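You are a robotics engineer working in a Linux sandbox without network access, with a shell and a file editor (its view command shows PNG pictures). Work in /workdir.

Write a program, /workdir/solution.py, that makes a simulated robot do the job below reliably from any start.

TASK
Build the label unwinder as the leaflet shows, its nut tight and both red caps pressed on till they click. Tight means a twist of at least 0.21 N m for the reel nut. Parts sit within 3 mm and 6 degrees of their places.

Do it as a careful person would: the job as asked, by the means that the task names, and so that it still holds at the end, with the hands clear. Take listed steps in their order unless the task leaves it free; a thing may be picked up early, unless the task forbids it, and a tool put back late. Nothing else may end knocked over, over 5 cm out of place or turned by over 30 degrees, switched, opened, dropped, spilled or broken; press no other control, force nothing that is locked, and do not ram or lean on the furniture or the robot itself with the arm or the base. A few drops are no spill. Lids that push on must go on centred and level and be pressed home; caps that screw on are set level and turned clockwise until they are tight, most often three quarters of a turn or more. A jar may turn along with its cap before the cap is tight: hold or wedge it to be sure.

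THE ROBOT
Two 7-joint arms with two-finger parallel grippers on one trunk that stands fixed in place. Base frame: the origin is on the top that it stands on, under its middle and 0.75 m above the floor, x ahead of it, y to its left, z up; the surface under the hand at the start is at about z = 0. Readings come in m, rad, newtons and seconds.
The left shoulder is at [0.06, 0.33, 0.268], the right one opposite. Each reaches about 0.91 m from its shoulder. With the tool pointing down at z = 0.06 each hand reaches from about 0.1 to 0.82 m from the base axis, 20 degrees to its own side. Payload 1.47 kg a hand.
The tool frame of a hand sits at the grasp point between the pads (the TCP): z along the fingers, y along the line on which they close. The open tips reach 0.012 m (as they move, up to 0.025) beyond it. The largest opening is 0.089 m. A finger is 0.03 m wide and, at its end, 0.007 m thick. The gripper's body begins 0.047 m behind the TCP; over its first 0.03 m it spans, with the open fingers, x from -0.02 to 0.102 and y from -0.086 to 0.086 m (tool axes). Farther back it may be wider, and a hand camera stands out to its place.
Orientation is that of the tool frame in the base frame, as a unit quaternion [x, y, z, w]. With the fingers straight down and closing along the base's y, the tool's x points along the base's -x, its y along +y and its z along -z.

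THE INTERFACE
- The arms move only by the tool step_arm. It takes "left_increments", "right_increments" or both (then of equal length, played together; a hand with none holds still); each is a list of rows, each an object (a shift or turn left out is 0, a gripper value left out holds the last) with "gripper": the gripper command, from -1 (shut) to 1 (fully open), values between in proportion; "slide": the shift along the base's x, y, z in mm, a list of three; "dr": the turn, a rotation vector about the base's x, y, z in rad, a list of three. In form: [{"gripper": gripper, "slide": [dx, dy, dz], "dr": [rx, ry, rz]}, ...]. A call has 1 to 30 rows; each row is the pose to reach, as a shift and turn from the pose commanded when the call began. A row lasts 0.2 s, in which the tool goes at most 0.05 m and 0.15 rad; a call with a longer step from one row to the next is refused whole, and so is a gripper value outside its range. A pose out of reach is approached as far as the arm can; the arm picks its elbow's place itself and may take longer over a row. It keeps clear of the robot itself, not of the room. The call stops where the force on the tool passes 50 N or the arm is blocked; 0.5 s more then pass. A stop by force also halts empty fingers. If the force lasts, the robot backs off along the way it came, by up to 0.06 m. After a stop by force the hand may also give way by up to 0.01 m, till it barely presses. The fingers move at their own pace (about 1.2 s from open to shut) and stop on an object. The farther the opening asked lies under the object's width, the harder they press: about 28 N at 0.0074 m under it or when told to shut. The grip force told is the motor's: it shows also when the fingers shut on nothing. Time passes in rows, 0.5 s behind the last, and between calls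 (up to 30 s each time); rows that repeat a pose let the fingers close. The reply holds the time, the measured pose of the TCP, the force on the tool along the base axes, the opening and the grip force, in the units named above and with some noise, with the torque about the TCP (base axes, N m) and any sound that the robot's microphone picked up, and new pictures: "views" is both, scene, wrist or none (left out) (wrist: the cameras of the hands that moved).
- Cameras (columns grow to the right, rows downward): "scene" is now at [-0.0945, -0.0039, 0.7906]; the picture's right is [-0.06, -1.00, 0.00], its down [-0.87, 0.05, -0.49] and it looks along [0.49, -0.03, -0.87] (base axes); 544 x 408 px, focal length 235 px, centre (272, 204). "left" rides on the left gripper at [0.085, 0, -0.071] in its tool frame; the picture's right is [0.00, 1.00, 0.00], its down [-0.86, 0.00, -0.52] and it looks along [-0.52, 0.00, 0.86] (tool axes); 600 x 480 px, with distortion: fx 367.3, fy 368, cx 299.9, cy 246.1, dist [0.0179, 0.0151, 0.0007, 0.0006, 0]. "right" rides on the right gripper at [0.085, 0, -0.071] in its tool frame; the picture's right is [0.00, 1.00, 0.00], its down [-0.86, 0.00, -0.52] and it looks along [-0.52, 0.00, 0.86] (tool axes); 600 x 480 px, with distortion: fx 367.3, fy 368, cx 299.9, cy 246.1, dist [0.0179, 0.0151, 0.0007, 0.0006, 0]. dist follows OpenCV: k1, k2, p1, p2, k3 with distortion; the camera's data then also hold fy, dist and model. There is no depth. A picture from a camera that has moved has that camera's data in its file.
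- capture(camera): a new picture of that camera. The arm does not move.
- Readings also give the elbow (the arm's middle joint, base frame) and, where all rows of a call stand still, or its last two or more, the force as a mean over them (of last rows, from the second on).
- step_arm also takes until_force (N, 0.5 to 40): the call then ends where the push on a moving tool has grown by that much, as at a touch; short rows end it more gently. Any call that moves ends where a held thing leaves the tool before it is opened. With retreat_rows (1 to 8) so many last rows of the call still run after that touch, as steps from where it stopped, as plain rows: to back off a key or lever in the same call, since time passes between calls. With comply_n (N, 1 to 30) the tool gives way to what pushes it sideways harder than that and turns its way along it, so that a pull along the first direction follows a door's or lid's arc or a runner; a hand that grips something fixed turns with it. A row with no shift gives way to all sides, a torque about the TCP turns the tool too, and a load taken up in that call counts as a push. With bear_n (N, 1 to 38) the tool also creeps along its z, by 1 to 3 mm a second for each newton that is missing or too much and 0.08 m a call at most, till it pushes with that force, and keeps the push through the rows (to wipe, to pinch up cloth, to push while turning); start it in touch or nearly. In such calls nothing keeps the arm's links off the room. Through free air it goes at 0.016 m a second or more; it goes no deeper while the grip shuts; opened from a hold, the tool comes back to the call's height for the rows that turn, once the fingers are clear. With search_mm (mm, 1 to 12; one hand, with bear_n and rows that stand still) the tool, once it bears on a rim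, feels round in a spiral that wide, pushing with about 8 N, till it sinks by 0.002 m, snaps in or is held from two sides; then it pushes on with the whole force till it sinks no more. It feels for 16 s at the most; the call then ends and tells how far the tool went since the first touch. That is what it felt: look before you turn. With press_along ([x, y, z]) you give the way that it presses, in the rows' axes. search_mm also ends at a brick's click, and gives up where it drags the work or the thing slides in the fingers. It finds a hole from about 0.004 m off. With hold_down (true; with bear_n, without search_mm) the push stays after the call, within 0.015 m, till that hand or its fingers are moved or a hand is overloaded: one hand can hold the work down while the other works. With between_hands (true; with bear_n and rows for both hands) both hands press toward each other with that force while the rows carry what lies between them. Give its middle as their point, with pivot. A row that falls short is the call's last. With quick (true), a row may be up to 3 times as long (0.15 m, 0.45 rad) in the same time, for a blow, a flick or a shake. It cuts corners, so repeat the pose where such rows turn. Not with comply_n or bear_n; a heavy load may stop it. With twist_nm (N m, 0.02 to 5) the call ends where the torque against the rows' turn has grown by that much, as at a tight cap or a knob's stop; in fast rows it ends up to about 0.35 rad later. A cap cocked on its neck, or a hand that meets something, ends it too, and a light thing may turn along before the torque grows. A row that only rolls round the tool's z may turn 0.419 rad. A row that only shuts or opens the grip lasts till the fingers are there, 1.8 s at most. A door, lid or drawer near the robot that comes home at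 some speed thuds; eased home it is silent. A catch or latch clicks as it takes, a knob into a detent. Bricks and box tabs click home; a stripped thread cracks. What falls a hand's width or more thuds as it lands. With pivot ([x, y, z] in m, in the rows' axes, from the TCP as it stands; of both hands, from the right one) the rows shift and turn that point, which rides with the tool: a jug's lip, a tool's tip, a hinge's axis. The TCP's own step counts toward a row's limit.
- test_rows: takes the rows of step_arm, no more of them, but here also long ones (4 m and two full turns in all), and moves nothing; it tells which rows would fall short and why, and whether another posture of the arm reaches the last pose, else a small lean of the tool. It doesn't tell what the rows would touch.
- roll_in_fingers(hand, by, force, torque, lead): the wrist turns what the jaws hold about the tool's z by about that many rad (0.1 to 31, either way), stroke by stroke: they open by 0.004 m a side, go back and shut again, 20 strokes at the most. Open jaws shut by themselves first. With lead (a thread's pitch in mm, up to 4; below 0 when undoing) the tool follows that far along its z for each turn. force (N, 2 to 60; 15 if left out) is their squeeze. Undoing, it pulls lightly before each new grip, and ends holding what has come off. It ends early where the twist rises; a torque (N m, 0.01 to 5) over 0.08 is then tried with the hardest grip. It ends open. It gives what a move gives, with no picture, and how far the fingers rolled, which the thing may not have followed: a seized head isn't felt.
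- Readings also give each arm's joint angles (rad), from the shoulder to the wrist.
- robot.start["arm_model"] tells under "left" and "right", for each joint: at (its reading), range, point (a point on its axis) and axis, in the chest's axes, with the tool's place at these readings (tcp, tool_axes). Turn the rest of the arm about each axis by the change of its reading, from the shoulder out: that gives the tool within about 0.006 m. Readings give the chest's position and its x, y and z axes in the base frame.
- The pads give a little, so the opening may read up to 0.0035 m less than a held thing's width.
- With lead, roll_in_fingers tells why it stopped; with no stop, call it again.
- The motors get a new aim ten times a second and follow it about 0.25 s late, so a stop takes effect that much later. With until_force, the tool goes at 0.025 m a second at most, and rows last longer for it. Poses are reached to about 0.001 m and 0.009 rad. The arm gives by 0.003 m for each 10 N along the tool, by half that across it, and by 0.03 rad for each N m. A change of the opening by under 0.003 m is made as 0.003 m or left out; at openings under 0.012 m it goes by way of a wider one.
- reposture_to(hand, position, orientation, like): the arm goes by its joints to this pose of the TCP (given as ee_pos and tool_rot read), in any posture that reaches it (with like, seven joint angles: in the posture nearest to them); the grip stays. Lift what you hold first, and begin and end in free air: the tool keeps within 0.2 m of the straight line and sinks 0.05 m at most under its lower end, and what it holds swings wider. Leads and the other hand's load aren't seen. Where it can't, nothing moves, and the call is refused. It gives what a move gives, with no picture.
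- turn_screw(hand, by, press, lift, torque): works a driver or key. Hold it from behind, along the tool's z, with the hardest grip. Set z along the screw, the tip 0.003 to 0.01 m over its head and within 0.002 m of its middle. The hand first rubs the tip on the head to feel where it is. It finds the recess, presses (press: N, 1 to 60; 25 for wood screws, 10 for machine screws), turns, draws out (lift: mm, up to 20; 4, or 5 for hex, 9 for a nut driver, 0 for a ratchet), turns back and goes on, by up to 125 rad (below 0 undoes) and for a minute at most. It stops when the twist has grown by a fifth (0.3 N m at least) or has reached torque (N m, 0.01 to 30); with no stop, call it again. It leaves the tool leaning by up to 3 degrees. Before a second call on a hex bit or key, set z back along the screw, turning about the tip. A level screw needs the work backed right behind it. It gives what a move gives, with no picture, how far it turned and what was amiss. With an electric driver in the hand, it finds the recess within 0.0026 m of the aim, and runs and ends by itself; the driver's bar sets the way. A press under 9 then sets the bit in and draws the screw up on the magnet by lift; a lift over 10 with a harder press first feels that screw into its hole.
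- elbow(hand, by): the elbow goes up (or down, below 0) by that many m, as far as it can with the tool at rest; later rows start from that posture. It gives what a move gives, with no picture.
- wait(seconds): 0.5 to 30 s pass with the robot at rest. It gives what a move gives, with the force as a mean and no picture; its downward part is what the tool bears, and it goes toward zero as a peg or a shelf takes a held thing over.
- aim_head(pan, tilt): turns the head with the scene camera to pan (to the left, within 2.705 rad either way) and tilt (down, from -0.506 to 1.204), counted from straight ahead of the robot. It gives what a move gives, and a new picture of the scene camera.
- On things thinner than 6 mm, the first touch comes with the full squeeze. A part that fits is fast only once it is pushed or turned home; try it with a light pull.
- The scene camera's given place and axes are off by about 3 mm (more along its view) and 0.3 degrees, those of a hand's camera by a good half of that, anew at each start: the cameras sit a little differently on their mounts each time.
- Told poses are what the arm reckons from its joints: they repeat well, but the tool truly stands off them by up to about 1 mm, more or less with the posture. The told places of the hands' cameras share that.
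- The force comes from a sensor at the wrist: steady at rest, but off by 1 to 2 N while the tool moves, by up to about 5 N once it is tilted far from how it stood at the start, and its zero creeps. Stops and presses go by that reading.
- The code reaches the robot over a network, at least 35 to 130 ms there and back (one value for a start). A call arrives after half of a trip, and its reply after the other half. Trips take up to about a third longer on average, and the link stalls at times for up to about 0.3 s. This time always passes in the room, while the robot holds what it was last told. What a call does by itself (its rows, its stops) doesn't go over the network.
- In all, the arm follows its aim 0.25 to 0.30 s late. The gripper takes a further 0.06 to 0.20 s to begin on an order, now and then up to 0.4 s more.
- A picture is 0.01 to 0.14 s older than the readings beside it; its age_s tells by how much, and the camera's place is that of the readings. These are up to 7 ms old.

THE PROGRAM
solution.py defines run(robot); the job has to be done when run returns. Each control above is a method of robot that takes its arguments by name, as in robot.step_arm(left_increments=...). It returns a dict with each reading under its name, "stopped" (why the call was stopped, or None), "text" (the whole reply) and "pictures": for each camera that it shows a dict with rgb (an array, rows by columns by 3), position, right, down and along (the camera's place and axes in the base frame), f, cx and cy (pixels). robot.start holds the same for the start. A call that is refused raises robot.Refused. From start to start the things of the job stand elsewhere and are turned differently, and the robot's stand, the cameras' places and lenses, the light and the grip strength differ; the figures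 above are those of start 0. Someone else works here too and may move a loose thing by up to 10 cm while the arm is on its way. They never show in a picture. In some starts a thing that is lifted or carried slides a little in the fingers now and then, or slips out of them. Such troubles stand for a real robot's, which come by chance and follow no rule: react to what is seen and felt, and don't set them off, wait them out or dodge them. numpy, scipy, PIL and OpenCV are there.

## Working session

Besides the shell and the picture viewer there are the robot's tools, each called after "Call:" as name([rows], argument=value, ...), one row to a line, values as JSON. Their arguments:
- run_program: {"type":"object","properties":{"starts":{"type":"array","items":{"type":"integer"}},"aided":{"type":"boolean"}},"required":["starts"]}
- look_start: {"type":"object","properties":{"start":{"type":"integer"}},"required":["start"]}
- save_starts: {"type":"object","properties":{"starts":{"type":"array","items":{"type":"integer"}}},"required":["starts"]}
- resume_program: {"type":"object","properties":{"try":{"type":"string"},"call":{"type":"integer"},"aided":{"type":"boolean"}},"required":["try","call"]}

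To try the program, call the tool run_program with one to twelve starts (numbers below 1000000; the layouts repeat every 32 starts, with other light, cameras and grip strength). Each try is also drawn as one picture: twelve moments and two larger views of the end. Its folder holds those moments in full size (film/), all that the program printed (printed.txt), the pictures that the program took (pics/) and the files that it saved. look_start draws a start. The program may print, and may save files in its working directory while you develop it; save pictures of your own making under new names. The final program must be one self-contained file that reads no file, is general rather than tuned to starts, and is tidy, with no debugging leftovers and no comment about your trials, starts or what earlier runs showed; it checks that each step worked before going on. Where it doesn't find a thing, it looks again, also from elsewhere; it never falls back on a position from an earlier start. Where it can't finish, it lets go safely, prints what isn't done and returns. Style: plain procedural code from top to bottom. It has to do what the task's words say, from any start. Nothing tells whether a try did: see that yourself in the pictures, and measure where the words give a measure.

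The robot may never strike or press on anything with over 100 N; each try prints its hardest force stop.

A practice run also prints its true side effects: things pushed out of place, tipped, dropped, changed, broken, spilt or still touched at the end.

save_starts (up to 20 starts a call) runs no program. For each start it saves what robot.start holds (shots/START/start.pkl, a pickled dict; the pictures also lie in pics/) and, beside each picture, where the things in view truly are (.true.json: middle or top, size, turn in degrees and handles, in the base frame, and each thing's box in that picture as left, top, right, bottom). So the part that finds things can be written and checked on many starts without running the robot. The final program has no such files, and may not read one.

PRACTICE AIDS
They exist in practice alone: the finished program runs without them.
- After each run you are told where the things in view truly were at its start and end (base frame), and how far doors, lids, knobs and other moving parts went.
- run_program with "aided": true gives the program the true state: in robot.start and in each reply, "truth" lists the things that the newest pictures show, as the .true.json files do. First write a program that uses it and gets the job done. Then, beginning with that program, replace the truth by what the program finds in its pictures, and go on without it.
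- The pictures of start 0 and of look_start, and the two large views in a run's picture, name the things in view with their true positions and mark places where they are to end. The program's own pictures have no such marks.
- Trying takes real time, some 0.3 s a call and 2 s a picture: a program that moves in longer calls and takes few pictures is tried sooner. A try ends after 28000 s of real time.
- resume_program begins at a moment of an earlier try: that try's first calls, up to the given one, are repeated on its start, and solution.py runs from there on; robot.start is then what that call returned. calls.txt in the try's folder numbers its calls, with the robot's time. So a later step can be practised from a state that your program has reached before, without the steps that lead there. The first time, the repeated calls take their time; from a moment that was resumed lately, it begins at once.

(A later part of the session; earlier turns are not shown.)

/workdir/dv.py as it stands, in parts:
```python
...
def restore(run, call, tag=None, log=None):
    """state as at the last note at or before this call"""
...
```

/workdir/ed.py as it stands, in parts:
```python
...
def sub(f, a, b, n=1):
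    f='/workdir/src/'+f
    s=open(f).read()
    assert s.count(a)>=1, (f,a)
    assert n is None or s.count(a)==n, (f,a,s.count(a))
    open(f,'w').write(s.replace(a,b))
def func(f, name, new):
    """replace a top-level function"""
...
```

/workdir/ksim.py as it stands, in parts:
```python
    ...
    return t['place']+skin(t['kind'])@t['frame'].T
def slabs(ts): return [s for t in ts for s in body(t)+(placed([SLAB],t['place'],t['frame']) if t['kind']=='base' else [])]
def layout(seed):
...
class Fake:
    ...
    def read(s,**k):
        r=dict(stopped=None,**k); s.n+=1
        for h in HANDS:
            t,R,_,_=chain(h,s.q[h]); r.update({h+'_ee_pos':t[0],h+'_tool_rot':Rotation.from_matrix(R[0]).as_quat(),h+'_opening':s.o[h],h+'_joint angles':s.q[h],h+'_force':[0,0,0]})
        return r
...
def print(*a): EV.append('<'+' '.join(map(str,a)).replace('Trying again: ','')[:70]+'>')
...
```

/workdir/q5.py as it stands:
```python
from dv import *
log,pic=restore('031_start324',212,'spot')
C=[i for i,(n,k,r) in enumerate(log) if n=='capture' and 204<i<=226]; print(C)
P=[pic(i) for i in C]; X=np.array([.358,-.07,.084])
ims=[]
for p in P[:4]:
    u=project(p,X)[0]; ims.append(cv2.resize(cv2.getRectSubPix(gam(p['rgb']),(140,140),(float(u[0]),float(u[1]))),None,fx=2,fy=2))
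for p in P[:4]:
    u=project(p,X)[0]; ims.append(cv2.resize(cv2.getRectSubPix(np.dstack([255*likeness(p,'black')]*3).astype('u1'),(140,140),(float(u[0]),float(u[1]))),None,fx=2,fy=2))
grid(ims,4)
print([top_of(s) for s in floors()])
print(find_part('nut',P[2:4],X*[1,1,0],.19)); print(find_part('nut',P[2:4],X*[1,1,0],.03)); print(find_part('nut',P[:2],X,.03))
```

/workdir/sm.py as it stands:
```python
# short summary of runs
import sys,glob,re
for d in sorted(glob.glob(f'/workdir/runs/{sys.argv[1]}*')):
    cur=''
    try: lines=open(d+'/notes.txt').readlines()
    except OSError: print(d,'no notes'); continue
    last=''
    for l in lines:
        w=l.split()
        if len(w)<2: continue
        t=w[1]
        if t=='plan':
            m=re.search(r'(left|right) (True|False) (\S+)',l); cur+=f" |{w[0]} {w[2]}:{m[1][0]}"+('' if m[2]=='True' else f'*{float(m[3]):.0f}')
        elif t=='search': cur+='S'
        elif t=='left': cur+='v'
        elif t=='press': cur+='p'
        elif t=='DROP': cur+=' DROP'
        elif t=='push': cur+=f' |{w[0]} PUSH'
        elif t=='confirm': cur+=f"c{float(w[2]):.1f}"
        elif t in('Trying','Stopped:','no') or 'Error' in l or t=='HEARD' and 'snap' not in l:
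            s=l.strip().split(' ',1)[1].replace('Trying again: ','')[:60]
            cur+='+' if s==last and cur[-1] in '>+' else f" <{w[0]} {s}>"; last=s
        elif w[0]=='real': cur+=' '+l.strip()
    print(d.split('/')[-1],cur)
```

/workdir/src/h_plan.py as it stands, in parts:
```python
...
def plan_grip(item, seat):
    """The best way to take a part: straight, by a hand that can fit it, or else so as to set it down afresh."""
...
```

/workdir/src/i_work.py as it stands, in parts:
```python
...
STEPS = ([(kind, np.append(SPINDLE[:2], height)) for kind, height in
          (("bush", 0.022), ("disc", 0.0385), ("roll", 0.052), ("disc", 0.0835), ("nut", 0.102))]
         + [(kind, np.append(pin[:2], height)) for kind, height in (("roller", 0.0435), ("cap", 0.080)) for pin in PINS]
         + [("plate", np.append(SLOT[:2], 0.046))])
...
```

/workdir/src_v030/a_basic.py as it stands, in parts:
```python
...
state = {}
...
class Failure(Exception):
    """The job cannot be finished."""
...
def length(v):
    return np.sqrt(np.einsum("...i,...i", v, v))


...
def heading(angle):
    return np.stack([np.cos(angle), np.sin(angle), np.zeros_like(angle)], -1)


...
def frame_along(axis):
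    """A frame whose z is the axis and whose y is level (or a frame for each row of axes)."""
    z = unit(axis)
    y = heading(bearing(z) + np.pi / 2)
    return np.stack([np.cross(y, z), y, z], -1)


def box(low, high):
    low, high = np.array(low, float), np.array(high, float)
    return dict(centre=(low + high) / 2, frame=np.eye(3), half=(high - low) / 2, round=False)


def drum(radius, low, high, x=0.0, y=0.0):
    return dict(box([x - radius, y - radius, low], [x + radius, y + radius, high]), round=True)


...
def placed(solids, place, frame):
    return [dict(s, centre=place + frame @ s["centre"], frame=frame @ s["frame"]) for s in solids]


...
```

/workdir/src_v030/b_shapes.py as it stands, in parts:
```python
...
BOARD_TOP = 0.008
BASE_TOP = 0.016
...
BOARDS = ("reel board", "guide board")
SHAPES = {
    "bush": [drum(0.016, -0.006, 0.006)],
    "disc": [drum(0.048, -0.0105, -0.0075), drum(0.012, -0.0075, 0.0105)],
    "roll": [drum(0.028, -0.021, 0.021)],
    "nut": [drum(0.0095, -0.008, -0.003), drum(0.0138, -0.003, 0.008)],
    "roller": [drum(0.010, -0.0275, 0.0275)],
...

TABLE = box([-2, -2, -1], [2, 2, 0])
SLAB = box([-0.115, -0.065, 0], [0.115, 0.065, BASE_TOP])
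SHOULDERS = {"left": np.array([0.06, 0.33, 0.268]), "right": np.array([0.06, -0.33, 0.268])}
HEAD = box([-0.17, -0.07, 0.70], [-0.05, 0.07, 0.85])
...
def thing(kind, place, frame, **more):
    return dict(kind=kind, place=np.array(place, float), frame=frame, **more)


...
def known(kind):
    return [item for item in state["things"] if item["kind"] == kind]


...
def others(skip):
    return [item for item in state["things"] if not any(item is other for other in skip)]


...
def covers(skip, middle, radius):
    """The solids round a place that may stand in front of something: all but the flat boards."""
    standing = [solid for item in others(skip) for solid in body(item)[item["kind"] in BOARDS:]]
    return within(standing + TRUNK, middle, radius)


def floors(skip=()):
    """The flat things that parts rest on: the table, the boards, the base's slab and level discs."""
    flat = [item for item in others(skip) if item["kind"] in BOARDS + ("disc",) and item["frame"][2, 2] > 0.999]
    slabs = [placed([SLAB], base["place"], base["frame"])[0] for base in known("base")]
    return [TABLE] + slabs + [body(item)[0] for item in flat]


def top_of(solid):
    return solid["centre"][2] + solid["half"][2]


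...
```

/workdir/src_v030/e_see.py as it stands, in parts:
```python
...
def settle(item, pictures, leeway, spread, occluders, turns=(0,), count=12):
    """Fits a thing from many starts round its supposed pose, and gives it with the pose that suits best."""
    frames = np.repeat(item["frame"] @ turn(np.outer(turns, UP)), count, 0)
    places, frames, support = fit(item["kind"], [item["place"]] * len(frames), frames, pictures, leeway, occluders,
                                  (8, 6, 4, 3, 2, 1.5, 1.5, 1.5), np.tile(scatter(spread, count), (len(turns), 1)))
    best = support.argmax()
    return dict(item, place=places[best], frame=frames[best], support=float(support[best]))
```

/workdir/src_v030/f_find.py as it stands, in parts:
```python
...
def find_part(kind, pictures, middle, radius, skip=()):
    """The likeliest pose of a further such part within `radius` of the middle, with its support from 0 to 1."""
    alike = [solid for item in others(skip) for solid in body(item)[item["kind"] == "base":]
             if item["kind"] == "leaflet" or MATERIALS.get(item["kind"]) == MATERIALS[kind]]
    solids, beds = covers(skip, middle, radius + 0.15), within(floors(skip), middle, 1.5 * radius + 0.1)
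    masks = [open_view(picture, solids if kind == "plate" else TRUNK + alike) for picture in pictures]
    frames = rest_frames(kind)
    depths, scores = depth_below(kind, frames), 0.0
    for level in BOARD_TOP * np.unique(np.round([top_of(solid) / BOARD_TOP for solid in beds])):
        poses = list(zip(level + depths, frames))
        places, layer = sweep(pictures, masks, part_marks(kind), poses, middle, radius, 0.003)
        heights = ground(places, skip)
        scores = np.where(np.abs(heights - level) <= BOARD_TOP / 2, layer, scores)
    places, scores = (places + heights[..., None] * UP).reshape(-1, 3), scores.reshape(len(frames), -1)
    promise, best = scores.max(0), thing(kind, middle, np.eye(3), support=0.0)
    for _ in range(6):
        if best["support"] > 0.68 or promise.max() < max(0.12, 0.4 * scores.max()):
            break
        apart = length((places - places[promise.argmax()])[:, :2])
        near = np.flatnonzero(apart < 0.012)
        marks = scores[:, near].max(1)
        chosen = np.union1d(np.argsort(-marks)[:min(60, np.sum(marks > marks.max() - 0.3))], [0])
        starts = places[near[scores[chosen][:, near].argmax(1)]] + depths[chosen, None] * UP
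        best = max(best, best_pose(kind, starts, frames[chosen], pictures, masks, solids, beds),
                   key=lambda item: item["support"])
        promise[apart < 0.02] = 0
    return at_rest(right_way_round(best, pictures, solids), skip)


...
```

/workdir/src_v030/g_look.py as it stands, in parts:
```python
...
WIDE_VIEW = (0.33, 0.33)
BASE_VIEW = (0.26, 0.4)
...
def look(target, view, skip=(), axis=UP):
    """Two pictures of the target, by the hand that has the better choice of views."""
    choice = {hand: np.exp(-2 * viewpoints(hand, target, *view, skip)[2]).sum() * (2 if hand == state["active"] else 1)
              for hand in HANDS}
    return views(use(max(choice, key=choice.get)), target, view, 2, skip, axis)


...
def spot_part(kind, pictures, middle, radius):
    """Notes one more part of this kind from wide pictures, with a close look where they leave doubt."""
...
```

View /workdir/a.png

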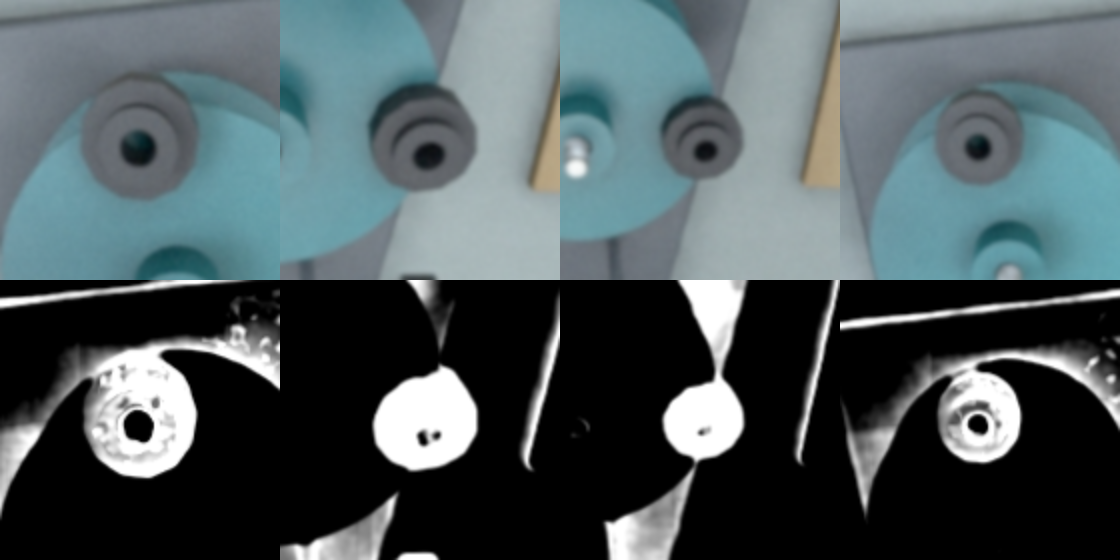

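```bash
cd /workdir && export OMP_NUM_THREADS=1 OPENBLAS_NUM_THREADS=1 && python3 - <<'E'
from ed import *
sub('f_find.py','''    for level in BOARD_TOP * np.unique(np.round([top_of(solid) / BOARD_TOP for solid in beds])):''','''    for level in np.unique(np.round([top_of(solid) for solid in beds], 3)):''')
sub('f_find.py','''np.abs(heights - level) <= BOARD_TOP / 2''','''np.abs(heights - level) < 0.001''')
E
cat >> q5.py <<'E'
it=find_part('nut',P[:2],X,.03); state['things'].append(it); p=plan_grip(it,STEPS[4][1]); print(p and (p['hand'],p['cost'],p['out'],p['load']['slant'],p['load']['across']))
E
python3 q5.py | grep -v '^  *\[.*\],$'; grep -A12 'DROP nut' runs/031_start337/notes.txt | cut -c1-120
```

```text
[206, 208, 210, 212, 214, 216, 218, 221, 223, 225]
[np.float64(0.0), np.float64(0.016), np.float64(0.008), np.float64(0.008), np.float64(0.030999999999999993), np.float64(0.076)]
{'kind': 'nut', 'place': array([ 0.3581, -0.0704,  0.0797]), 'frame': array([[ 0.9512, -0.3087,  0.    ],
       [-0.    ,  0.    ,  1.    ]]), 'support': 0.7458675442913377}
{'kind': 'nut', 'place': array([ 0.3581, -0.0704,  0.0797]), 'frame': array([[ 0.9512, -0.3087,  0.    ],
       [-0.    ,  0.    ,  1.    ]]), 'support': 0.7458675442913376}
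{'kind': 'nut', 'place': array([ 0.3578, -0.0705,  0.0795]), 'frame': array([[ 0.9896, -0.144 ,  0.    ],
       [-0.    ,  0.    ,  1.    ]]), 'support': 0.722476994102146}
('left', np.float64(0.9467346497228268), array([0., 0., 1.]), np.int64(0), 0)
125 DROP nut 0.003432 0
128 confirm 0.2912 0.7888 [-0.5  0.5 -2.5] -49.39
132 confirm 0.2144 0.8147 [-0.6 -0.2 -1.2] -49.35
133 Trying again: the nut is not on its post.
137 inspect nut [282.9 -60.4  89.8] ax[-0.71, 0.68, -0.16] s=0.18
141 spot nut [ 451.1 -108.3   17.1] ax[-0.79, -0.03, -0.61] s=0.66
145 inspect nut [461.6 -77.7  13.6] ax[-0.94, -0.03, 0.34] s=0.14
149 spot nut [  84.9 -251.    15.5] ax[0.11, 0.68, -0.72] s=0.51
154 inspect nut [  88.1 -258.9   13.6] ax[0.26, 0.7, -0.67] s=0.37
163 spot nut [ 120.8 -283.3   17.3] ax[0.64, 0.54, -0.54] s=0.42
167 spot nut [447.5  63.3  16.2] ax[-0.82, -0.02, -0.57] s=0.40
171 spot nut [306.1 -23.   30. ] ax[0.74, 0.02, -0.67] s=0.54
175 inspect nut [326.9 -20.2  31.2] ax[0.74, 0.66, -0.14] s=0.31
```

```bash
cd /workdir && export OMP_NUM_THREADS=1 OPENBLAS_NUM_THREADS=1 && cat > q6.py <<'E'
from dv import *
import dv
log,pic=restore('031_start324',212,'spot')
C=[206,208,210,212]
P=[pic(i) for i in C]; X=np.array([.358,-.07,.084])
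_bp=dv.best_pose
def bp(kind,places,frames,*a):
    r=_bp(kind,places,frames,*a); print('  starts',len(places),places[-1],frames[-1][2,2],'->',r['place'],r['frame'][2,2],r['support']); return r
dv.best_pose=bp
for Q in (P[:2],P[2:]):
    it=find_part('nut',Q,X,.03)
    s=settle(thing('nut',X,frame_along([1e-3,0,-1])),Q,[.01,.01,.004,.5,.5,.5],[.002,.002,.002,0,0,0],covers([],X,.2)); print(s['place'],s['frame'][2,2],s['support'])
E
python3 q6.py
```

```text
  starts 60 [ 0.358 -0.073  0.084] -1.0 -> [ 0.3578 -0.0705  0.0795] 0.999979338370348 0.722476994102146
[ 0.3578 -0.0705  0.0845] -0.9996870271306195 0.6439626707999911
  starts 60 [ 0.358 -0.073  0.084] -1.0 -> [ 0.3581 -0.0704  0.0797] 0.9999329451713915 0.7458675442913376
[ 0.3581 -0.0704  0.0848] -0.9998814050010436 0.6739794007639917
```

```bash
cd /workdir && export OMP_NUM_THREADS=1 OPENBLAS_NUM_THREADS=1 && grep -n "SLAB" src/* *.py | grep -v solution | cut -c1-140; python3 - <<'E'
from ed import *
sub('b_shapes.py','''SLAB = box([-0.115, -0.065, 0], [0.115, 0.065, BASE_TOP])
''','')
sub('b_shapes.py','''TABLE = box(''','''# What a part may rest on. The disc is taken as thicker than it is, so that nothing seems to pass through it.
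FLATS = {"base": box([-0.115, -0.065, 0], [0.115, 0.065, BASE_TOP]), "disc": drum(0.048, -0.0175, -0.0075),
         **{board: SHAPES[board][0] for board in BOARDS}}

TABLE = box(''')
func('b_shapes.py','floors','''
def floors(skip=()):
    """The flat things that parts rest on: the table, the boards, the base's slab and level discs."""
    return [TABLE] + [placed([FLATS[item["kind"]]], item["place"], item["frame"])[0]
                      for item in others(skip) if item["kind"] in FLATS and item["frame"][2, 2] > 0.999]
''')
s=open('ksim.py').read().replace("placed([SLAB]","placed([FLATS['base']]"); open('ksim.py','w').write(s)
E
python3 q6.py; python3 q5.py | tail -1
```

```text
src/b_shapes.py:47:SLAB = box([-0.115, -0.065, 0], [0.115, 0.065, BASE_TOP])
src/b_shapes.py:98:    slabs = [placed([SLAB], base["place"], base["frame"])[0] for base in known("base")]
ksim.py:14:def slabs(ts): return [s for t in ts for s in body(t)+(placed([SLAB],t['place'],t['frame']) if t['kind']=='base' else [])]
  starts 60 [ 0.358 -0.073  0.084] -1.0 -> [ 0.3578 -0.0705  0.0846] -0.9997091195211479 0.6048616507906677
  starts 60 [ 0.334 -0.094  0.024] -1.0 -> [ 0.3448 -0.0881  0.0387] 0.7820088840139923 0.28985584463195574
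[ 0.3578 -0.0705  0.0845] -0.9996870271306195 0.6439626707999911
  starts 60 [ 0.358 -0.073  0.084] -1.0 -> [ 0.3581 -0.0704  0.0848] -0.9998921370601656 0.6323562120303478
  starts 60 [ 0.331 -0.088  0.024] -1.0 -> [ 0.3389 -0.0853  0.0378] 0.9644371170234228 0.34351402219810323
  starts 60 [ 0.385 -0.079  0.024] -1.0 -> [ 0.3827 -0.0777  0.0297] 0.26251676626200815 0.30474806405088717
[ 0.3581 -0.0704  0.0848] -0.9998814050010436 0.6739794007639917
('left', np.float64(11.67792168864532), array([0., 0., 1.]), np.float64(2.6179938779914944), 0)
```

```bash
cd /workdir && export OMP_NUM_THREADS=1 OPENBLAS_NUM_THREADS=1 && python3 - <<'E'
from ed import *
func('g_look.py','search','''
def search(kind, near):
    """Looks for a part that has gone astray: round its last place first, then further afield, then all once more."""
    fixtures = [item["place"] for name in BOARDS + ("base",) for item in known(name)]
    likely = [near] + sorted(fixtures, key=lambda place: length(place - near))
    for view, radius, count in ((WIDE_VIEW, 0.2, 6), (BASE_VIEW, 0.38, 9)):
        for middle in np.vstack([likely, near + radius * heading(np.arange(count) * 2 * np.pi / count)]) * [1, 1, 0]:
            try:
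                if spot_part(kind, look(middle, view), middle, 0.19):
                    return
            except Trouble as trouble:
                print(f"Looking elsewhere: {trouble}.")
    raise Failure(f"a {kind} is not to be found")
''')
E
./build.sh; awk 'length>120 {print FILENAME": "FNR}' src/*.py
(nohup sh -c "python3 ksim.py 1024 1040; python3 ksim.py 124,140,138,39,; python3 mv.py 1000 1500" > ks_a.txt 2>&1 &) ; (nohup sh -c "python3 ksim.py 1040 1056; python3 mv.py 2000 2600" > ks_b.txt 2>&1 &)
```

```text
1886 solution.py
src/i_work.py: 138
```

Call:
run_program(starts=[343,311,352,358,360,363,365,366,371,372,374,376])

```text
start 343: the program ran to its end; ended at 691 s after 284 calls; force stops 0; side effects: none; picture: runs/032_start343/film.png
truly, at the start (base frame, m): unwinder base middle [0.321, -0.173, 0.054], turned 62.0 degrees; reel disc middle [0.182, 0.154, 0.019], turned -49.0 degrees; reel disc middle [0.261, 0.064, 0.019], turned -49.0 degrees; pickup label roll middle [0.108, 0.09, 0.029], turned -49.0 degrees; brass bush middle [0.123, -0.05, 0.006], turned 32.0 degrees; guide roller middle [0.525, -0.328, 0.036], turned 166.0 degrees; guide roller middle [0.494, -0.172, 0.009], turned 40.0 degrees; peel plate middle [0.591, -0.342, 0.038], turned -50.0 degrees; reel nut middle [0.459, -0.244, 0.009], turned -125.0 degrees; pin cap middle [0.641, -0.333, 0.008], turned 131.0 degrees; pin cap middle [0.549, -0.428, 0.008], turned -143.0 degrees; unwinder leaflet middle [0.523, 0.025, 0.133], turned -49.0 degrees; right window handle middle [0.564, 0.242, 0.527], turned to 0.0 degrees (shut 0.0, open 90.0); guide board middle [0.521, -0.322, 0.012], turned -50.0 degrees; reel board middle [0.191, 0.083, 0.004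], turned -49.0 degrees
truly, at the end (base frame, m): unwinder base middle [0.32, -0.173, 0.054], turned 62.0 degrees; reel disc middle [0.298, -0.217, 0.083], turned -64.0 degrees; reel disc middle [0.297, -0.218, 0.038], turned -49.0 degrees; guide roller middle [0.368, -0.13, 0.044], turned -104.0 degrees; guide roller middle [0.308, -0.127, 0.044], turned -169.0 degrees; peel plate middle [0.341, -0.071, 0.046], turned -118.0 degrees; reel nut middle [0.297, -0.218, 0.102], turned -114.0 degrees; pin cap middle [0.368, -0.13, 0.08], turned -121.0 degrees; pin cap middle [0.308, -0.127, 0.08], turned -95.0 degrees; right window handle middle [0.564, 0.242, 0.527], turned to 0.0 degrees (shut 0.0, open 90.0)
truly, parts that move: right window handle turns from 0 (shut) to 90 (open) degrees: 0 at the start, 0 to 0 on the way, 0 at the end
The unwinder is built.

start 311: the program ran to its end; ended at 676 s after 268 calls; force stops 0; side effects: none; picture: runs/032_start311/film.png
truly, at the start (base frame, m): unwinder base middle [0.321, -0.173, 0.054], turned 62.0 degrees; reel disc middle [0.182, 0.154, 0.019], turned -49.0 degrees; reel disc middle [0.261, 0.064, 0.019], turned -49.0 degrees; pickup label roll middle [0.108, 0.09, 0.029], turned -49.0 degrees; brass bush middle [0.123, -0.05, 0.006], turned 32.0 degrees; guide roller middle [0.525, -0.328, 0.036], turned 166.0 degrees; guide roller middle [0.494, -0.172, 0.009], turned 40.0 degrees; peel plate middle [0.591, -0.342, 0.038], turned -50.0 degrees; reel nut middle [0.459, -0.244, 0.009], turned -125.0 degrees; pin cap middle [0.641, -0.333, 0.008], turned 131.0 degrees; pin cap middle [0.549, -0.428, 0.008], turned -143.0 degrees; unwinder leaflet middle [0.523, 0.025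, 0.133], turned -49.0 degrees; guide board middle [0.521, -0.322, 0.012], turned -50.0 degrees
truly, at the end (base frame, m): unwinder base middle [0.321, -0.173, 0.054], turned 62.0 degrees; reel disc middle [0.298, -0.218, 0.083], turned -141.0 degrees; reel disc middle [0.297, -0.218, 0.038], turned -136.0 degrees; guide roller middle [0.368, -0.13, 0.044], turned -80.0 degrees; guide roller middle [0.309, -0.128, 0.044], turned -171.0 degrees; peel plate middle [0.341, -0.071, 0.046], turned -117.0 degrees; reel nut middle [0.297, -0.218, 0.102], turned -117.0 degrees; pin cap middle [0.368, -0.13, 0.08], turned -115.0 degrees; pin cap middle [0.308, -0.128, 0.08], turned -82.0 degrees; right window handle middle [0.564, 0.242, 0.527], turned to 0.0 degrees (shut 0.0, open 90.0)
truly, parts that move: right window handle turns from 0 (shut) to 90 (open) degrees: 0 at the start, 0 to 0 on the way, 0 at the end
The unwinder is built.

start 352: the program ran to its end; ended at 692 s after 284 calls; force stops 0; side effects: none; picture: runs/032_start352/film.png
truly, at the start (base frame, m): unwinder base middle [0.323, -0.102, 0.054], turned -4.0 degrees; reel disc middle [0.38, 0.26, 0.019], turned -77.0 degrees; reel disc middle [0.407, 0.143, 0.019], turned -77.0 degrees; pickup label roll middle [0.284, 0.238, 0.029], turned -77.0 degrees; brass bush middle [0.295, 0.31, 0.011], turned 78.0 degrees; guide roller middle [0.437, -0.217, 0.036], turned 65.0 degrees; guide roller middle [0.494, -0.427, 0.009], turned 177.0 degrees; peel plate middle [0.464, -0.363, 0.038], turned -83.0 degrees; reel nut middle [0.405, -0.27, 0.016], turned 76.0 degrees; pin cap middle [0.478, -0.219, 0.016], turned 37.0 degrees; pin cap middle [0.401, -0.228,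 0.016], turned -174.0 degrees; guide board middle [0.417, -0.308, 0.012], turned -83.0 degrees; reel board middle [0.355, 0.192, 0.004], turned -77.0 degrees; unwinder leaflet middle [0.618, -0.028, 0.133], turned -81.0 degrees; right window handle middle [0.766, 0.137, 0.527], turned to 0.0 degrees (shut 0.0, open 90.0)
truly, at the end (base frame, m): unwinder base middle [0.323, -0.102, 0.054], turned -4.0 degrees; reel disc middle [0.273, -0.099, 0.083], turned -76.0 degrees; reel disc middle [0.272, -0.099, 0.038], turned -125.0 degrees; pickup label roll middle [0.272, -0.098, 0.052], turned -24.0 degrees; brass bush middle [0.273, -0.099, 0.022], turned 100.0 degrees; guide roller middle [0.381, -0.128, 0.044], turned 99.0 degrees; guide roller middle [0.36, -0.073, 0.044], turned 34.0 degrees; peel plate middle [0.425, -0.079, 0.046], turned 177.0 degrees; reel nut middle [0.273, -0.099, 0.102], turned 67.0 degrees; pin cap middle [0.36, -0.072, 0.08], turned 74.0 degrees; pin cap middle [0.381, -0.128, 0.08], turned 150.0 degrees
truly, parts that move: right window handle turns from 0 (shut) to 90 (open) degrees: 0 at the start, 0 to 0 on the way, 0 at the end
The unwinder is built.

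start 358: the program ran to its end; ended at 721 s after 291 calls; force stops 0; side effects: none; picture: runs/032_start358/film.png
truly, at the start (base frame, m): unwinder base middle [0.37, -0.126, 0.054], turned 129.0 degrees; reel disc middle [0.191, 0.138, 0.019], turned -60.0 degrees; reel disc middle [0.251, 0.034, 0.019], turned -60.0 degrees; pickup label roll middle [0.106, 0.089, 0.029], turned -60.0 degrees; brass bush middle [0.121, 0.014, 0.014], turned 141.0 degrees; guide roller middle [0.442, -0.391, 0.036], turned 42.0 degrees; guide roller middle [0.525, -0.295, 0.036], turned -125.0 degrees; peel plate middle [0.546, -0.387, 0.038], turned -56.0 degrees; reel nut middle [0.428, -0.313, 0.016], turned -42.0 degrees; pin cap middle [0.396, -0.359, 0.016], turned 141.0 degrees; pin cap middle [0.47, -0.246, 0.008], turned 28.0 degrees; right window handle middle [0.587, 0.196, 0.527], turned to 0.0 degrees (shut 0.0, open 90.0); guide board middle [0.479, -0.359, 0.012], turned -56.0 degrees; unwinder leaflet middle [0.531, -0.023, 0.133], turned -56.0 degrees; reel board middle [0.187, 0.066, 0.004], turned -60.0 degrees
truly, at the end (base frame, m): unwinder base middle [0.37, -0.126, 0.054], turned 129.0 degrees; reel disc middle [0.402, -0.165, 0.083], turned -163.0 degrees; reel disc middle [0.401, -0.165, 0.038], turned -137.0 degrees; guide roller middle [0.323, -0.119, 0.044], turned 138.0 degrees; guide roller middle [0.349, -0.065, 0.044], turned -125.0 degrees; peel plate middle [0.285, -0.067, 0.046], turned -51.0 degrees; reel nut middle [0.402, -0.165, 0.102], turned -36.0 degrees; pin cap middle [0.349, -0.066, 0.08], turned -146.0 degrees; pin cap middle [0.323, -0.119, 0.08], turned -169.0 degrees; right window handle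 middle [0.587, 0.196, 0.527], turned to 0.0 degrees (shut 0.0, open 90.0)
truly, parts that move: right window handle turns from 0 (shut) to 90 (open) degrees: 0 at the start, 0 to 0 on the way, 0 at the end
The unwinder is built.

start 360: the program ran to its end; ended at 688 s after 278 calls; force stops 0; side effects: none; picture: runs/032_start360/film.png
truly, at the start (base frame, m): unwinder base middle [0.352, -0.087, 0.054], turned -43.0 degrees; reel disc middle [0.156, 0.174, 0.019], turned -45.0 degrees; reel disc middle [0.241, 0.089, 0.019], turned -45.0 degrees; pickup label roll middle [0.087, 0.105, 0.029], turned -45.0 degrees; brass bush middle [0.131, 0.002, 0.012], turned -30.0 degrees; guide roller middle [0.513, -0.36, 0.036], turned -124.0 degrees; guide roller middle [0.417, -0.258, 0.036], turned -24.0 degrees; peel plate middle [0.597, -0.285, 0.038], turned -47.0 degrees; reel nut middle [0.511, -0.145, 0.012], turned 21.0 degrees; pin cap middle [0.622, -0.301, 0.016], turned 109.0 degrees; pin cap middle [0.497, -0.296, 0.016], turned -47.0 degrees; unwinder leaflet middle [0.49, 0.085, 0.133], turned -44.0 degrees; guide board middle [0.527, -0.268, 0.012], turned -47.0 degrees; right window handle middle [0.519, 0.3, 0.527], turned to 0.0 degrees (shut 0.0, open 90.0); reel board middle [0.17, 0.104, 0.004], turned -45.0 degrees
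truly, at the end (base frame, m): unwinder base middle [0.352, -0.087, 0.054], turned -43.0 degrees; reel disc middle [0.315, -0.053, 0.083], turned -77.0 degrees; reel disc middle [0.315, -0.053, 0.038], turned -68.0 degrees; guide roller middle [0.399, -0.088, 0.044], turned -58.0 degrees; guide roller middle [0.381, -0.144, 0.044], turned 91.0 degrees; peel plate middle [0.445, -0.134, 0.046], turned 137.0 degrees; reel nut middle [0.315, -0.053, 0.102], turned -45.0 degrees; pin cap middle [0.399, -0.088, 0.08], turned 175.0 degrees; pin cap middle [0.381, -0.144, 0.08], turned 66.0 degrees; right window handle middle [0.519, 0.3, 0.527], turned to 0.0 degrees (shut 0.0, open 90.0)
truly, parts that move: right window handle turns from 0 (shut) to 90 (open) degrees: 0 at the start, 0 to 0 on the way, 0 at the end
The unwinder is built.

start 363: the program ran to its end; ended at 708 s after 292 calls; force stops 0; side effects: none; picture: runs/032_start363/film.png
truly, at the start (base frame, m): unwinder base middle [0.265, -0.187, 0.054], turned 13.0 degrees; reel disc middle [0.188, 0.145, 0.019], turned -57.0 degrees; reel disc middle [0.254, 0.045, 0.019], turned -57.0 degrees; pickup label roll middle [0.065, 0.149, 0.027], turned -143.0 degrees; brass bush middle [0.133, -0.002, 0.014], turned 2.0 degrees; guide roller middle [0.467, -0.312, 0.036], turned 66.0 degrees; guide roller middle [0.425, -0.333, 0.036], turned -105.0 degrees; peel plate middle [0.528, -0.389, 0.038], turned -56.0 degrees; reel nut middle [0.392, -0.287, 0.011], turned -94.0 degrees; pin cap middle [0.337, -0.324, 0.008], turned -78.0 degrees; pin cap middle [0.511, -0.448, 0.008], turned -107.0 degrees; unwinder leaflet middle [0.509, -0.019, 0.133], turned -59.0 degrees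; right window handle middle [0.572, 0.194, 0.527], turned to 0.0 degrees (shut 0.0, open 90.0); guide board middle [0.462, -0.361, 0.012], turned -56.0 degrees; reel board middle [0.188, 0.073, 0.004], turned -57.0 degrees
truly, at the end (base frame, m): unwinder base middle [0.265, -0.188, 0.054], turned 13.0 degrees; reel disc middle [0.216, -0.199, 0.083], turned 23.0 degrees; reel disc middle [0.217, -0.199, 0.038], turned -38.0 degrees; guide roller middle [0.292, -0.149, 0.044], turned 120.0 degrees; guide roller middle [0.328, -0.196, 0.044], turned -69.0 degrees; peel plate middle [0.356, -0.137, 0.046], turned -167.0 degrees; reel nut middle [0.216, -0.199, 0.102], turned -117.0 degrees; pin cap middle [0.328, -0.195, 0.08], turned 28.0 degrees; pin cap middle [0.292, -0.149, 0.08], turned -85.0 degrees; right window handle middle [0.572, 0.194, 0.527], turned to 0.0 degrees (shut 0.0, open 90.0)
truly, parts that move: right window handle turns from 0 (shut) to 90 (open) degrees: 0 at the start, 0 to 0 on the way, 0 at the end
The unwinder is built.

start 365: the program ran to its end; ended at 738 s after 300 calls; force stops 0; side effects: none; picture: runs/032_start365/film.png
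truly, at the start (base frame, m): unwinder base middle [0.315, -0.064, 0.054], turned 165.0 degrees; reel disc middle [0.398, 0.309, 0.019], turned 158.0 degrees; reel disc middle [0.386, 0.171, 0.019], turned -93.0 degrees; pickup label roll middle [0.294, 0.296, 0.029], turned -93.0 degrees; brass bush middle [0.296, 0.203, 0.014], turned -84.0 degrees; guide roller middle [0.376, -0.304, 0.036], turned -114.0 degrees; guide roller middle [0.459, -0.262, 0.009], turned 90.0 degrees; peel plate middle [0.391, -0.357, 0.038], turned -90.0 degrees; reel nut middle [0.343, -0.186, 0.013], turned -175.0 degrees; pin cap middle [0.342, -0.248, 0.016], turned -39.0 degrees; guide board middle [0.35, -0.298, 0.012], turned -90.0 degrees; unwinder leaflet middle [0.579, -0.036, 0.133], turned -89.0 degrees; reel board middle [0.349, 0.233, 0.004], turned -93.0 degrees
truly, at the end (base frame, m): unwinder base middle [0.315, -0.064, 0.054], turned 165.0 degrees; reel disc middle [0.363, -0.076, 0.083], turned 93.0 degrees; reel disc middle [0.363, -0.076, 0.038], turned -155.0 degrees; guide roller middle [0.262, -0.027, 0.044], turned -84.0 degrees; guide roller middle [0.273, -0.086, 0.044], turned 119.0 degrees; peel plate middle [0.211, -0.066, 0.046], turned -15.0 degrees; reel nut middle [0.363, -0.076, 0.102], turned 139.0 degrees; pin cap middle [0.262, -0.027, 0.08], turned -97.0 degrees; pin cap middle [0.273, -0.086, 0.08], turned 102.0 degrees
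The unwinder is built.

start 366: the program ran to its end; ended at 687 s after 281 calls; force stops 0; side effects: none; picture: runs/032_start366/film.png
truly, at the start (base frame, m): unwinder base middle [0.284, -0.13, 0.054], turned 42.0 degrees; reel disc middle [0.147, 0.176, 0.019], turned 107.0 degrees; reel disc middle [0.209, 0.049, 0.019], turned 132.0 degrees; pickup label roll middle [0.081, 0.087, 0.029], turned -49.0 degrees; brass bush middle [0.096, 0.005, 0.012], turned -154.0 degrees; guide roller middle [0.413, -0.333, 0.036], turned -105.0 degrees; guide roller middle [0.563, -0.269, 0.028], turned 145.0 degrees; peel plate middle [0.513, -0.302, 0.038], turned -43.0 degrees; reel nut middle [0.451, -0.301, 0.016], turned 63.0 degrees; pin cap middle [0.611, -0.341, 0.008], turned -13.0 degrees; pin cap middle [0.561, -0.35, 0.008], turned -47.0 degrees; unwinder leaflet middle [0.495, 0.041, 0.133], turned -46.0 degrees; guide board middle [0.442, -0.29, 0.012], turned -43.0 degrees; reel board middle [0.164, 0.08, 0.004], turned -49.0 degrees
truly, at the end (base frame, m): unwinder base middle [0.284, -0.13, 0.054], turned 42.0 degrees; reel disc middle [0.247, -0.163, 0.083], turned 8.0 degrees; reel disc middle [0.246, -0.163, 0.038], turned 115.0 degrees; guide roller middle [0.343, -0.107, 0.044], turned -136.0 degrees; guide roller middle [0.288, -0.083, 0.044], turned -145.0 degrees; peel plate middle [0.339, -0.042, 0.046], turned 42.0 degrees; reel nut middle [0.246, -0.164, 0.102], turned 149.0 degrees; pin cap middle [0.343, -0.107, 0.08], turned 42.0 degrees; pin cap middle [0.288, -0.083, 0.08], turned -11.0 degrees; right window handle middle [0.536, 0.25, 0.527], turned to 0.0 degrees (shut 0.0, open 90.0)
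truly, parts that move: right window handle turns from 0 (shut) to 90 (open) degrees: 0 at the start, 0 to 0 on the way, 0 at the end
The unwinder is built.

start 371: the program ran to its end; ended at 647 s after 256 calls; force stops 0; side effects: none; picture: runs/032_start371/film.png
truly, at the start (base frame, m): unwinder base middle [0.383, -0.161, 0.054], turned -118.0 degrees; reel disc middle [0.175, 0.119, 0.019], turned -151.0 degrees; reel disc middle [0.288, 0.039, 0.019], turned -32.0 degrees; pickup label roll middle [0.134, 0.02, 0.029], turned -32.0 degrees; brass bush middle [0.185, -0.052, 0.014], turned 39.0 degrees; guide roller middle [0.663, -0.172, 0.036], turned 83.0 degrees; guide roller middle [0.636, -0.244, 0.036], turned -59.0 degrees; peel plate middle [0.728, -0.249, 0.038], turned -32.0 degrees; reel nut middle [0.551, -0.207, 0.013], turned 63.0 degrees; pin cap middle [0.764, -0.352, 0.008], turned -88.0 degrees; pin cap middle [0.652, -0.318, 0.016], turned -74.0 degrees; unwinder leaflet middle [0.533, 0.101, 0.133], turned -35.0 degrees; guide board middle [0.656, -0.25, 0.012], turned -32.0 degrees; reel board middle [0.215, 0.037, 0.004], turned -32.0 degrees; right window handle middle [0.532, 0.302, 0.527], turned to 0.0 degrees (shut 0.0, open 90.0)
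truly, at the end (base frame, m): unwinder base middle [0.382, -0.161, 0.054], turned -118.0 degrees; reel disc middle [0.406, -0.117, 0.083], turned -151.0 degrees; reel disc middle [0.406, -0.117, 0.038], turned -43.0 degrees; guide roller middle [0.395, -0.207, 0.044], turned 146.0 degrees; guide roller middle [0.335, -0.204, 0.044], turned -5.0 degrees; peel plate middle [0.361, -0.263, 0.046], turned 62.0 degrees; reel nut middle [0.406, -0.117, 0.102], turned 79.0 degrees; pin cap middle [0.394, -0.207, 0.08], turned 23.0 degrees; pin cap middle [0.335, -0.203, 0.08], turned -44.0 degrees; right window handle middle [0.532, 0.302, 0.527], turned to 0.0 degrees (shut 0.0, open 90.0)
truly, parts that move: right window handle turns from 0 (shut) to 90 (open) degrees: 0 at the start, 0 to 0 on the way, 0 at the end
The unwinder is built.

start 372: the program ran to its end; ended at 733 s after 305 calls; force stops 0; side effects: none; picture: runs/032_start372/film.png
truly, at the start (base frame, m): unwinder base middle [0.245, -0.034, 0.054], turned -89.0 degrees; reel disc middle [0.324, 0.283, 0.019], turned -98.0 degrees; reel disc middle [0.308, 0.164, 0.019], turned -98.0 degrees; pickup label roll middle [0.227, 0.297, 0.029], turned -98.0 degrees; brass bush middle [0.229, 0.177, 0.014], turned 87.0 degrees; guide roller middle [0.247, -0.217, 0.036], turned -136.0 degrees; guide roller middle [0.2, -0.168, 0.022], turned -157.0 degrees; peel plate middle [0.287, -0.34, 0.038], turned -93.0 degrees; reel nut middle [0.261, -0.368, 0.016], turned 1.0 degrees; pin cap middle [0.326, -0.229, 0.016], turned 143.0 degrees; unwinder leaflet middle [0.491, -0.058, 0.133], turned -95.0 degrees; guide board middle [0.249, -0.278, 0.012], turned -93.0 degrees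; reel board middle [0.277, 0.229, 0.004], turned -98.0 degrees
truly, at the end (base frame, m): unwinder base middle [0.245, -0.034, 0.054], turned -89.0 degrees; reel disc middle [0.244, 0.016, 0.083], turned -38.0 degrees; reel disc middle [0.244, 0.017, 0.038], turned -81.0 degrees; pickup label roll middle [0.244, 0.016, 0.052], turned -49.0 degrees; guide roller middle [0.277, -0.069, 0.044], turned 97.0 degrees; guide roller middle [0.224, -0.094, 0.044], turned 69.0 degrees; peel plate middle [0.276, -0.134, 0.046], turned -89.0 degrees; reel nut middle [0.244, 0.016, 0.102], turned -148.0 degrees; pin cap middle [0.224, -0.094, 0.08], turned 120.0 degrees; pin cap middle [0.278, -0.068, 0.08], turned 25.0 degrees
truly, parts that move: right window handle turns from 0 (shut) to 90 (open) degrees: 0 at the start, 0 to 0 on the way, 0 at the end
The unwinder is built.

start 374: the program ran to its end; ended at 803 s after 318 calls; force stops 0; side effects: none; picture: runs/032_start374/film.png
truly, at the start (base frame, m): unwinder base middle [0.39, -0.053, 0.054], turned -82.0 degrees; reel disc middle [0.384, 0.265, 0.019], turned -81.0 degrees; reel disc middle [0.403, 0.146, 0.019], turned -81.0 degrees; pickup label roll middle [0.287, 0.249, 0.029], turned -81.0 degrees; brass bush middle [0.215, 0.115, 0.006], turned -151.0 degrees; guide roller middle [0.482, -0.218, 0.036], turned 25.0 degrees; guide roller middle [0.37, -0.192, 0.018], turned -33.0 degrees; peel plate middle [0.475, -0.354, 0.038], turned -82.0 degrees; reel nut middle [0.398, -0.382, 0.016], turned 163.0 degrees; pin cap middle [0.431, -0.247, 0.016], turned -143.0 degrees; pin cap middle [0.51, -0.296, 0.008], turned -20.0 degrees; unwinder leaflet middle [0.621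, -0.029, 0.133], turned -78.0 degrees; reel board middle [0.354, 0.199, 0.004], turned -81.0 degrees; guide board middle [0.426, -0.301, 0.012], turned -82.0 degrees; right window handle middle [0.763, 0.154, 0.527], turned to 0.0 degrees (shut 0.0, open 90.0)
truly, at the end (base frame, m): unwinder base middle [0.39, -0.053, 0.054], turned -82.0 degrees; reel disc middle [0.383, -0.003, 0.083], turned -74.0 degrees; reel disc middle [0.383, -0.003, 0.038], turned -121.0 degrees; pickup label roll middle [0.383, -0.004, 0.052], turned -126.0 degrees; guide roller middle [0.427, -0.083, 0.044], turned 78.0 degrees; guide roller middle [0.378, -0.115, 0.044], turned -31.0 degrees; peel plate middle [0.434, -0.148, 0.046], turned 98.0 degrees; reel nut middle [0.383, -0.004, 0.102], turned 173.0 degrees; pin cap middle [0.377, -0.116, 0.08], turned -135.0 degrees; pin cap middle [0.427, -0.083, 0.08], turned 13.0 degrees
truly, parts that move: right window handle turns from 0 (shut) to 90 (open) degrees: 0 at the start, 0 to 0 on the way, 0 at the end
The unwinder is built.

start 376: the program ran to its end; ended at 648 s after 262 calls; force stops 0; side effects: none; picture: runs/032_start376/film.png
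truly, at the start (base frame, m): unwinder base middle [0.327, -0.126, 0.054], turned -53.0 degrees; reel disc middle [0.151, 0.143, 0.019], turned -52.0 degrees; reel disc middle [0.212, 0.038, 0.019], turned 40.0 degrees; pickup label roll middle [0.074, 0.082, 0.029], turned -52.0 degrees; brass bush middle [0.112, -0.017, 0.014], turned 53.0 degrees; guide roller middle [0.44, -0.313, 0.036], turned 65.0 degrees; guide roller middle [0.485, -0.232, 0.036], turned -41.0 degrees; peel plate middle [0.552, -0.341, 0.038], turned -47.0 degrees; reel nut middle [0.468, -0.442, 0.013], turned 162.0 degrees; pin cap middle [0.412, -0.339, 0.016], turned 99.0 degrees; pin cap middle [0.533, -0.241, 0.008], turned 115.0 degrees; unwinder leaflet middle [0.477, 0.039, 0.133], turned -50.0 degrees; guide board middle [0.482, -0.324, 0.012], turned -47.0 degrees
truly, at the end (base frame, m): unwinder base middle [0.327, -0.126, 0.054], turned -53.0 degrees; reel disc middle [0.298, -0.086, 0.083], turned -116.0 degrees; reel disc middle [0.297, -0.086, 0.038], turned 38.0 degrees; guide roller middle [0.346, -0.187, 0.044], turned 112.0 degrees; guide roller middle [0.374, -0.135, 0.044], turned -2.0 degrees; peel plate middle [0.411, -0.189, 0.046], turned -53.0 degrees; reel nut middle [0.297, -0.086, 0.102], turned -70.0 degrees; pin cap middle [0.374, -0.135, 0.08], turned 163.0 degrees; right window handle middle [0.518, 0.255, 0.527], turned to 0.0 degrees (shut 0.0, open 90.0)
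truly, parts that move: right window handle turns from 0 (shut) to 90 (open) degrees: 0 at the start, 0 to 0 on the way, 0 at the end
The unwinder is built.
```

```bash
cd /workdir && cp -r src src_v032; python3 sm.py 032 2>&1 | cut -c1-520; grep -v 'regrasps [0-9]* $' ks_a.txt ks_b.txt -h | cut -c1-200
```

```text
032_start311  |17 bush:rvvc0.9 |37 disc:rvc0.8 |57 roll:rvc0.9 |76 disc:rvc0.7 |98 nut:rvvSvc0.8 |129 roller:rvvc0.9 |150 roller:r*-55 |169 roller:rvc0.9 |194 cap:rvvvpc0.9 |223 cap:rvppc0.9 |247 plate:rvvSvc0.8 real 1616s cpu 76s
032_start343  |17 bush:rvvc0.9 |38 disc:rvc0.8 |57 roll:rvc0.9 |76 disc:r <84 the fingers did not get round the disc.> |94 disc:rvc0.7 |117 nut:rvvc0.8 |146 roller:rvc0.9 |165 roller:r*-55 |184 roller:rvvvc0.9 |206 cap:rvvppc0.9 |233 cap:rvppc0.9 |257 plate:rvvSvc0.7c0.8 real 1624s cpu 88s
032_start352  |21 bush:r*150 |40 bush:rvvvc0.9 |61 disc:rvc0.8 |84 roll:rvc0.8 |103 disc:rvc0.8 |121 nut:rvvc0.8 |153 roller:rvc0.9 |173 roller:r*-110 |196 roller:rvc0.9 |215 cap:rvpc0.9 |238 cap:rvppc0.9 |262 plate:rvvSvc0.8 real 1520s cpu 78s
032_start358  |17 bush:rvc0.9 |36 disc:rvc0.8 |60 roll:rvc0.8 |79 disc:rvc0.7 |97 nut:rvvSvc0.8 |125 roller:rvc0.9c0.8 |149 roller:rvvvc0.9 |178 cap:rvpc0.9 |202 cap:r*-90 |222 cap:r*-45 |242 cap:rvvpc0.9 |267 plate:rvvSvc0.6 real 1701s cpu 69s
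032_start360  |24 bush:r*150 |44 bush:lvc0.9 |71 disc:lvvSvc0.8 |91 roll:rvc0.9 |113 disc:rvc0.7 |135 nut:rvvc0.8 |161 roller:rvc0.9 |180 roller:rvc0.9 |204 cap:rvvppc0.9 |230 cap:rvvppc0.9 |258 plate:rvvc0.6 real 1575s cpu 67s
032_start363  |17 bush:lvc0.9 |43 disc:lvvc0.8 |71 roll:l*-35 |92 roll:lvc0.9 |111 disc:l*-20 |130 disc:lvc0.7 |152 nut:rvc0.8 |178 roller:rvc0.9 |197 roller:rvc0.9 |216 cap:rvvpc0.9 |241 cap:rvppc0.9 |267 plate:rvvc0.7c0.8 real 1584s cpu 81s
032_start365  |30 bush:rvvSvc0.9 |50 disc:rvc0.8 |69 roll:rvc0.8 |88 disc:lvvc0.7 |114 nut:l*-65 |135 nut:lvc0.8 |158 roller:lvc0.9c0.8 |182 roller:l*65 |204 roller:lvc0.9c0.8 |228 cap:lvvppc0.9 |254 cap:lvvppc0.9 |280 plate:rvc0.8 real 1635s cpu 105s
032_start366  |22 bush:r*-45 |42 bush:lvvc0.9 |72 disc:lvc0.8 |91 roll:rvvSvc0.9 |117 disc:r <126 the disc has left the fingers.> |134 disc:rvvc0.7 |153 nut:rvc0.8 |176 roller:rvc0.9 |195 roller:rvc0.9 |214 cap:rvpc0.9 |237 cap:rvppc1.0 |263 plate:rvc0.8 real 1581s cpu 65s
032_start371  |19 bush:rvc0.9 |38 disc:rvc0.8 |58 roll:rvc0.9 |77 disc:rvvSvc0.8 |102 nut:r*-55 |123 nut:rvc0.7 |146 roller:rvvc0.9 |167 roller:rvc0.9 |186 cap:rvvppc0.9 |212 cap:rvvppc0.9 |238 plate:rvc0.8 real 1590s cpu 59s
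032_start372  |17 bush:rvvc0.9 |37 disc:rvc0.8 |56 roll:rvc0.9 |75 disc:rvc0.7 |93 nut:l*20 |119 nut:lvvc0.8 |148 roller:l*65 |171 roller:lvvc0.7 |193 roller:lvc0.8 |216 cap:lvvppc0.9 |242 cap:l*-20 |261 cap:lvvppc0.9 |287 plate:lvc0.7 real 1716s cpu 94s
032_start374  |17 bush:rvvSvc0.9c0.9 |42 disc:rvc0.7 |62 roll:rvvSvSvSv <87 the roll did not go on.>vvSvc0.8 |101 disc:r <110 the disc has left the fingers.> |114 disc:rvc0.7 |136 nut:r <146 the right arm did not get through: stopped (right hand): the> |150 nut:rvvc0.8 |180 roller:r*135 |201 roller:rvc0.9c0.8 |225 roller:rvc0.9 |248 cap:rvvSvpc0.9 |274 cap:rvvppc0.9 |300 plate:rvc0.7 real 2039s cpu 86s
032_start376  |22 bush:rvc0.9 |42 disc:rvvSvc0.8 |63 roll:rvc0.8 |82 disc:rvvvc0.7 |103 nut:r*65 |125 nut:rvvc0.8 |150 roller:rvc0.9 |169 roller:rvc0.9c0.8 |193 cap:rvvppc0.9 |219 cap:rvvpc0.9 |244 plate:rvc0.7 real 1532s cpu 69s
1125 cost 9.6 right across 0 slant 110 nut [ 0.732 -0.232  0.014] [0.91 0.41 0.01] []
1137 NONE cap [ 0.146 -0.417  0.008] [-1.    0.05  0.05] []
1169 NONE cap [ 0.137 -0.334  0.008] [-1.    0.05  0.05] [('trunk', 6)]
1186 cost 10.7 right across 2 slant 0 roller [ 0.536 -0.135  0.01 ] [ 0.62 -0.79  0.  ] [('leaflet', 3)]
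1349 cost 9.6 right across 0 slant 110 nut [ 0.732 -0.332  0.014] [0.91 0.41 0.01] []
cases 500
2009 cost 10.5 right across 0 slant 90 cap [ 0.426 -0.255  0.008] [-0.45  0.89  0.02] [('base', 5)]
2033 NONE cap [ 0.155 -0.433  0.008] [-1.    0.05  0.05] []
2110 cost 11.5 right across 2 slant 0 roller [ 0.497 -0.239  0.01 ] [-1.   -0.04  0.  ] [('leaflet', 6)]
2194 NONE bush [0.079 0.022 0.014] [-0.  0.  1.] [('reel board', 0), ('roll', 6), ('trunk', 14)]
2259 cost 9.5 right across 0 slant -90 nut [ 0.499 -0.152  0.014] [-0.89  0.46  0.02] []
2284 cost 12.5 left across 2 slant 0 cap [ 0.127 -0.24   0.008] [-0.99  0.09  0.05] []
2385 NONE cap [ 0.152 -0.334  0.008] [-1.    0.05  0.05] [('trunk', 21)]
2398 NONE bush [0.084 0.241 0.006] [-0.  0.  1.] [('trunk', 11)]
2402 cost 11.1 left across 2 slant 0 roller [ 0.515 -0.109  0.01 ] [ 0.62 -0.79  0.  ] [('leaflet', 4)]
2425 cost 10.3 right across 0 slant 90 cap [ 0.347 -0.307  0.008] [-0.45  0.89  0.02] [('base', 4)]
2519 cost 11.1 left across 2 slant 0 roller [ 0.476 -0.085  0.01 ] [-0.65  0.76  0.01] [('leaflet', 3)]
cases 600
```

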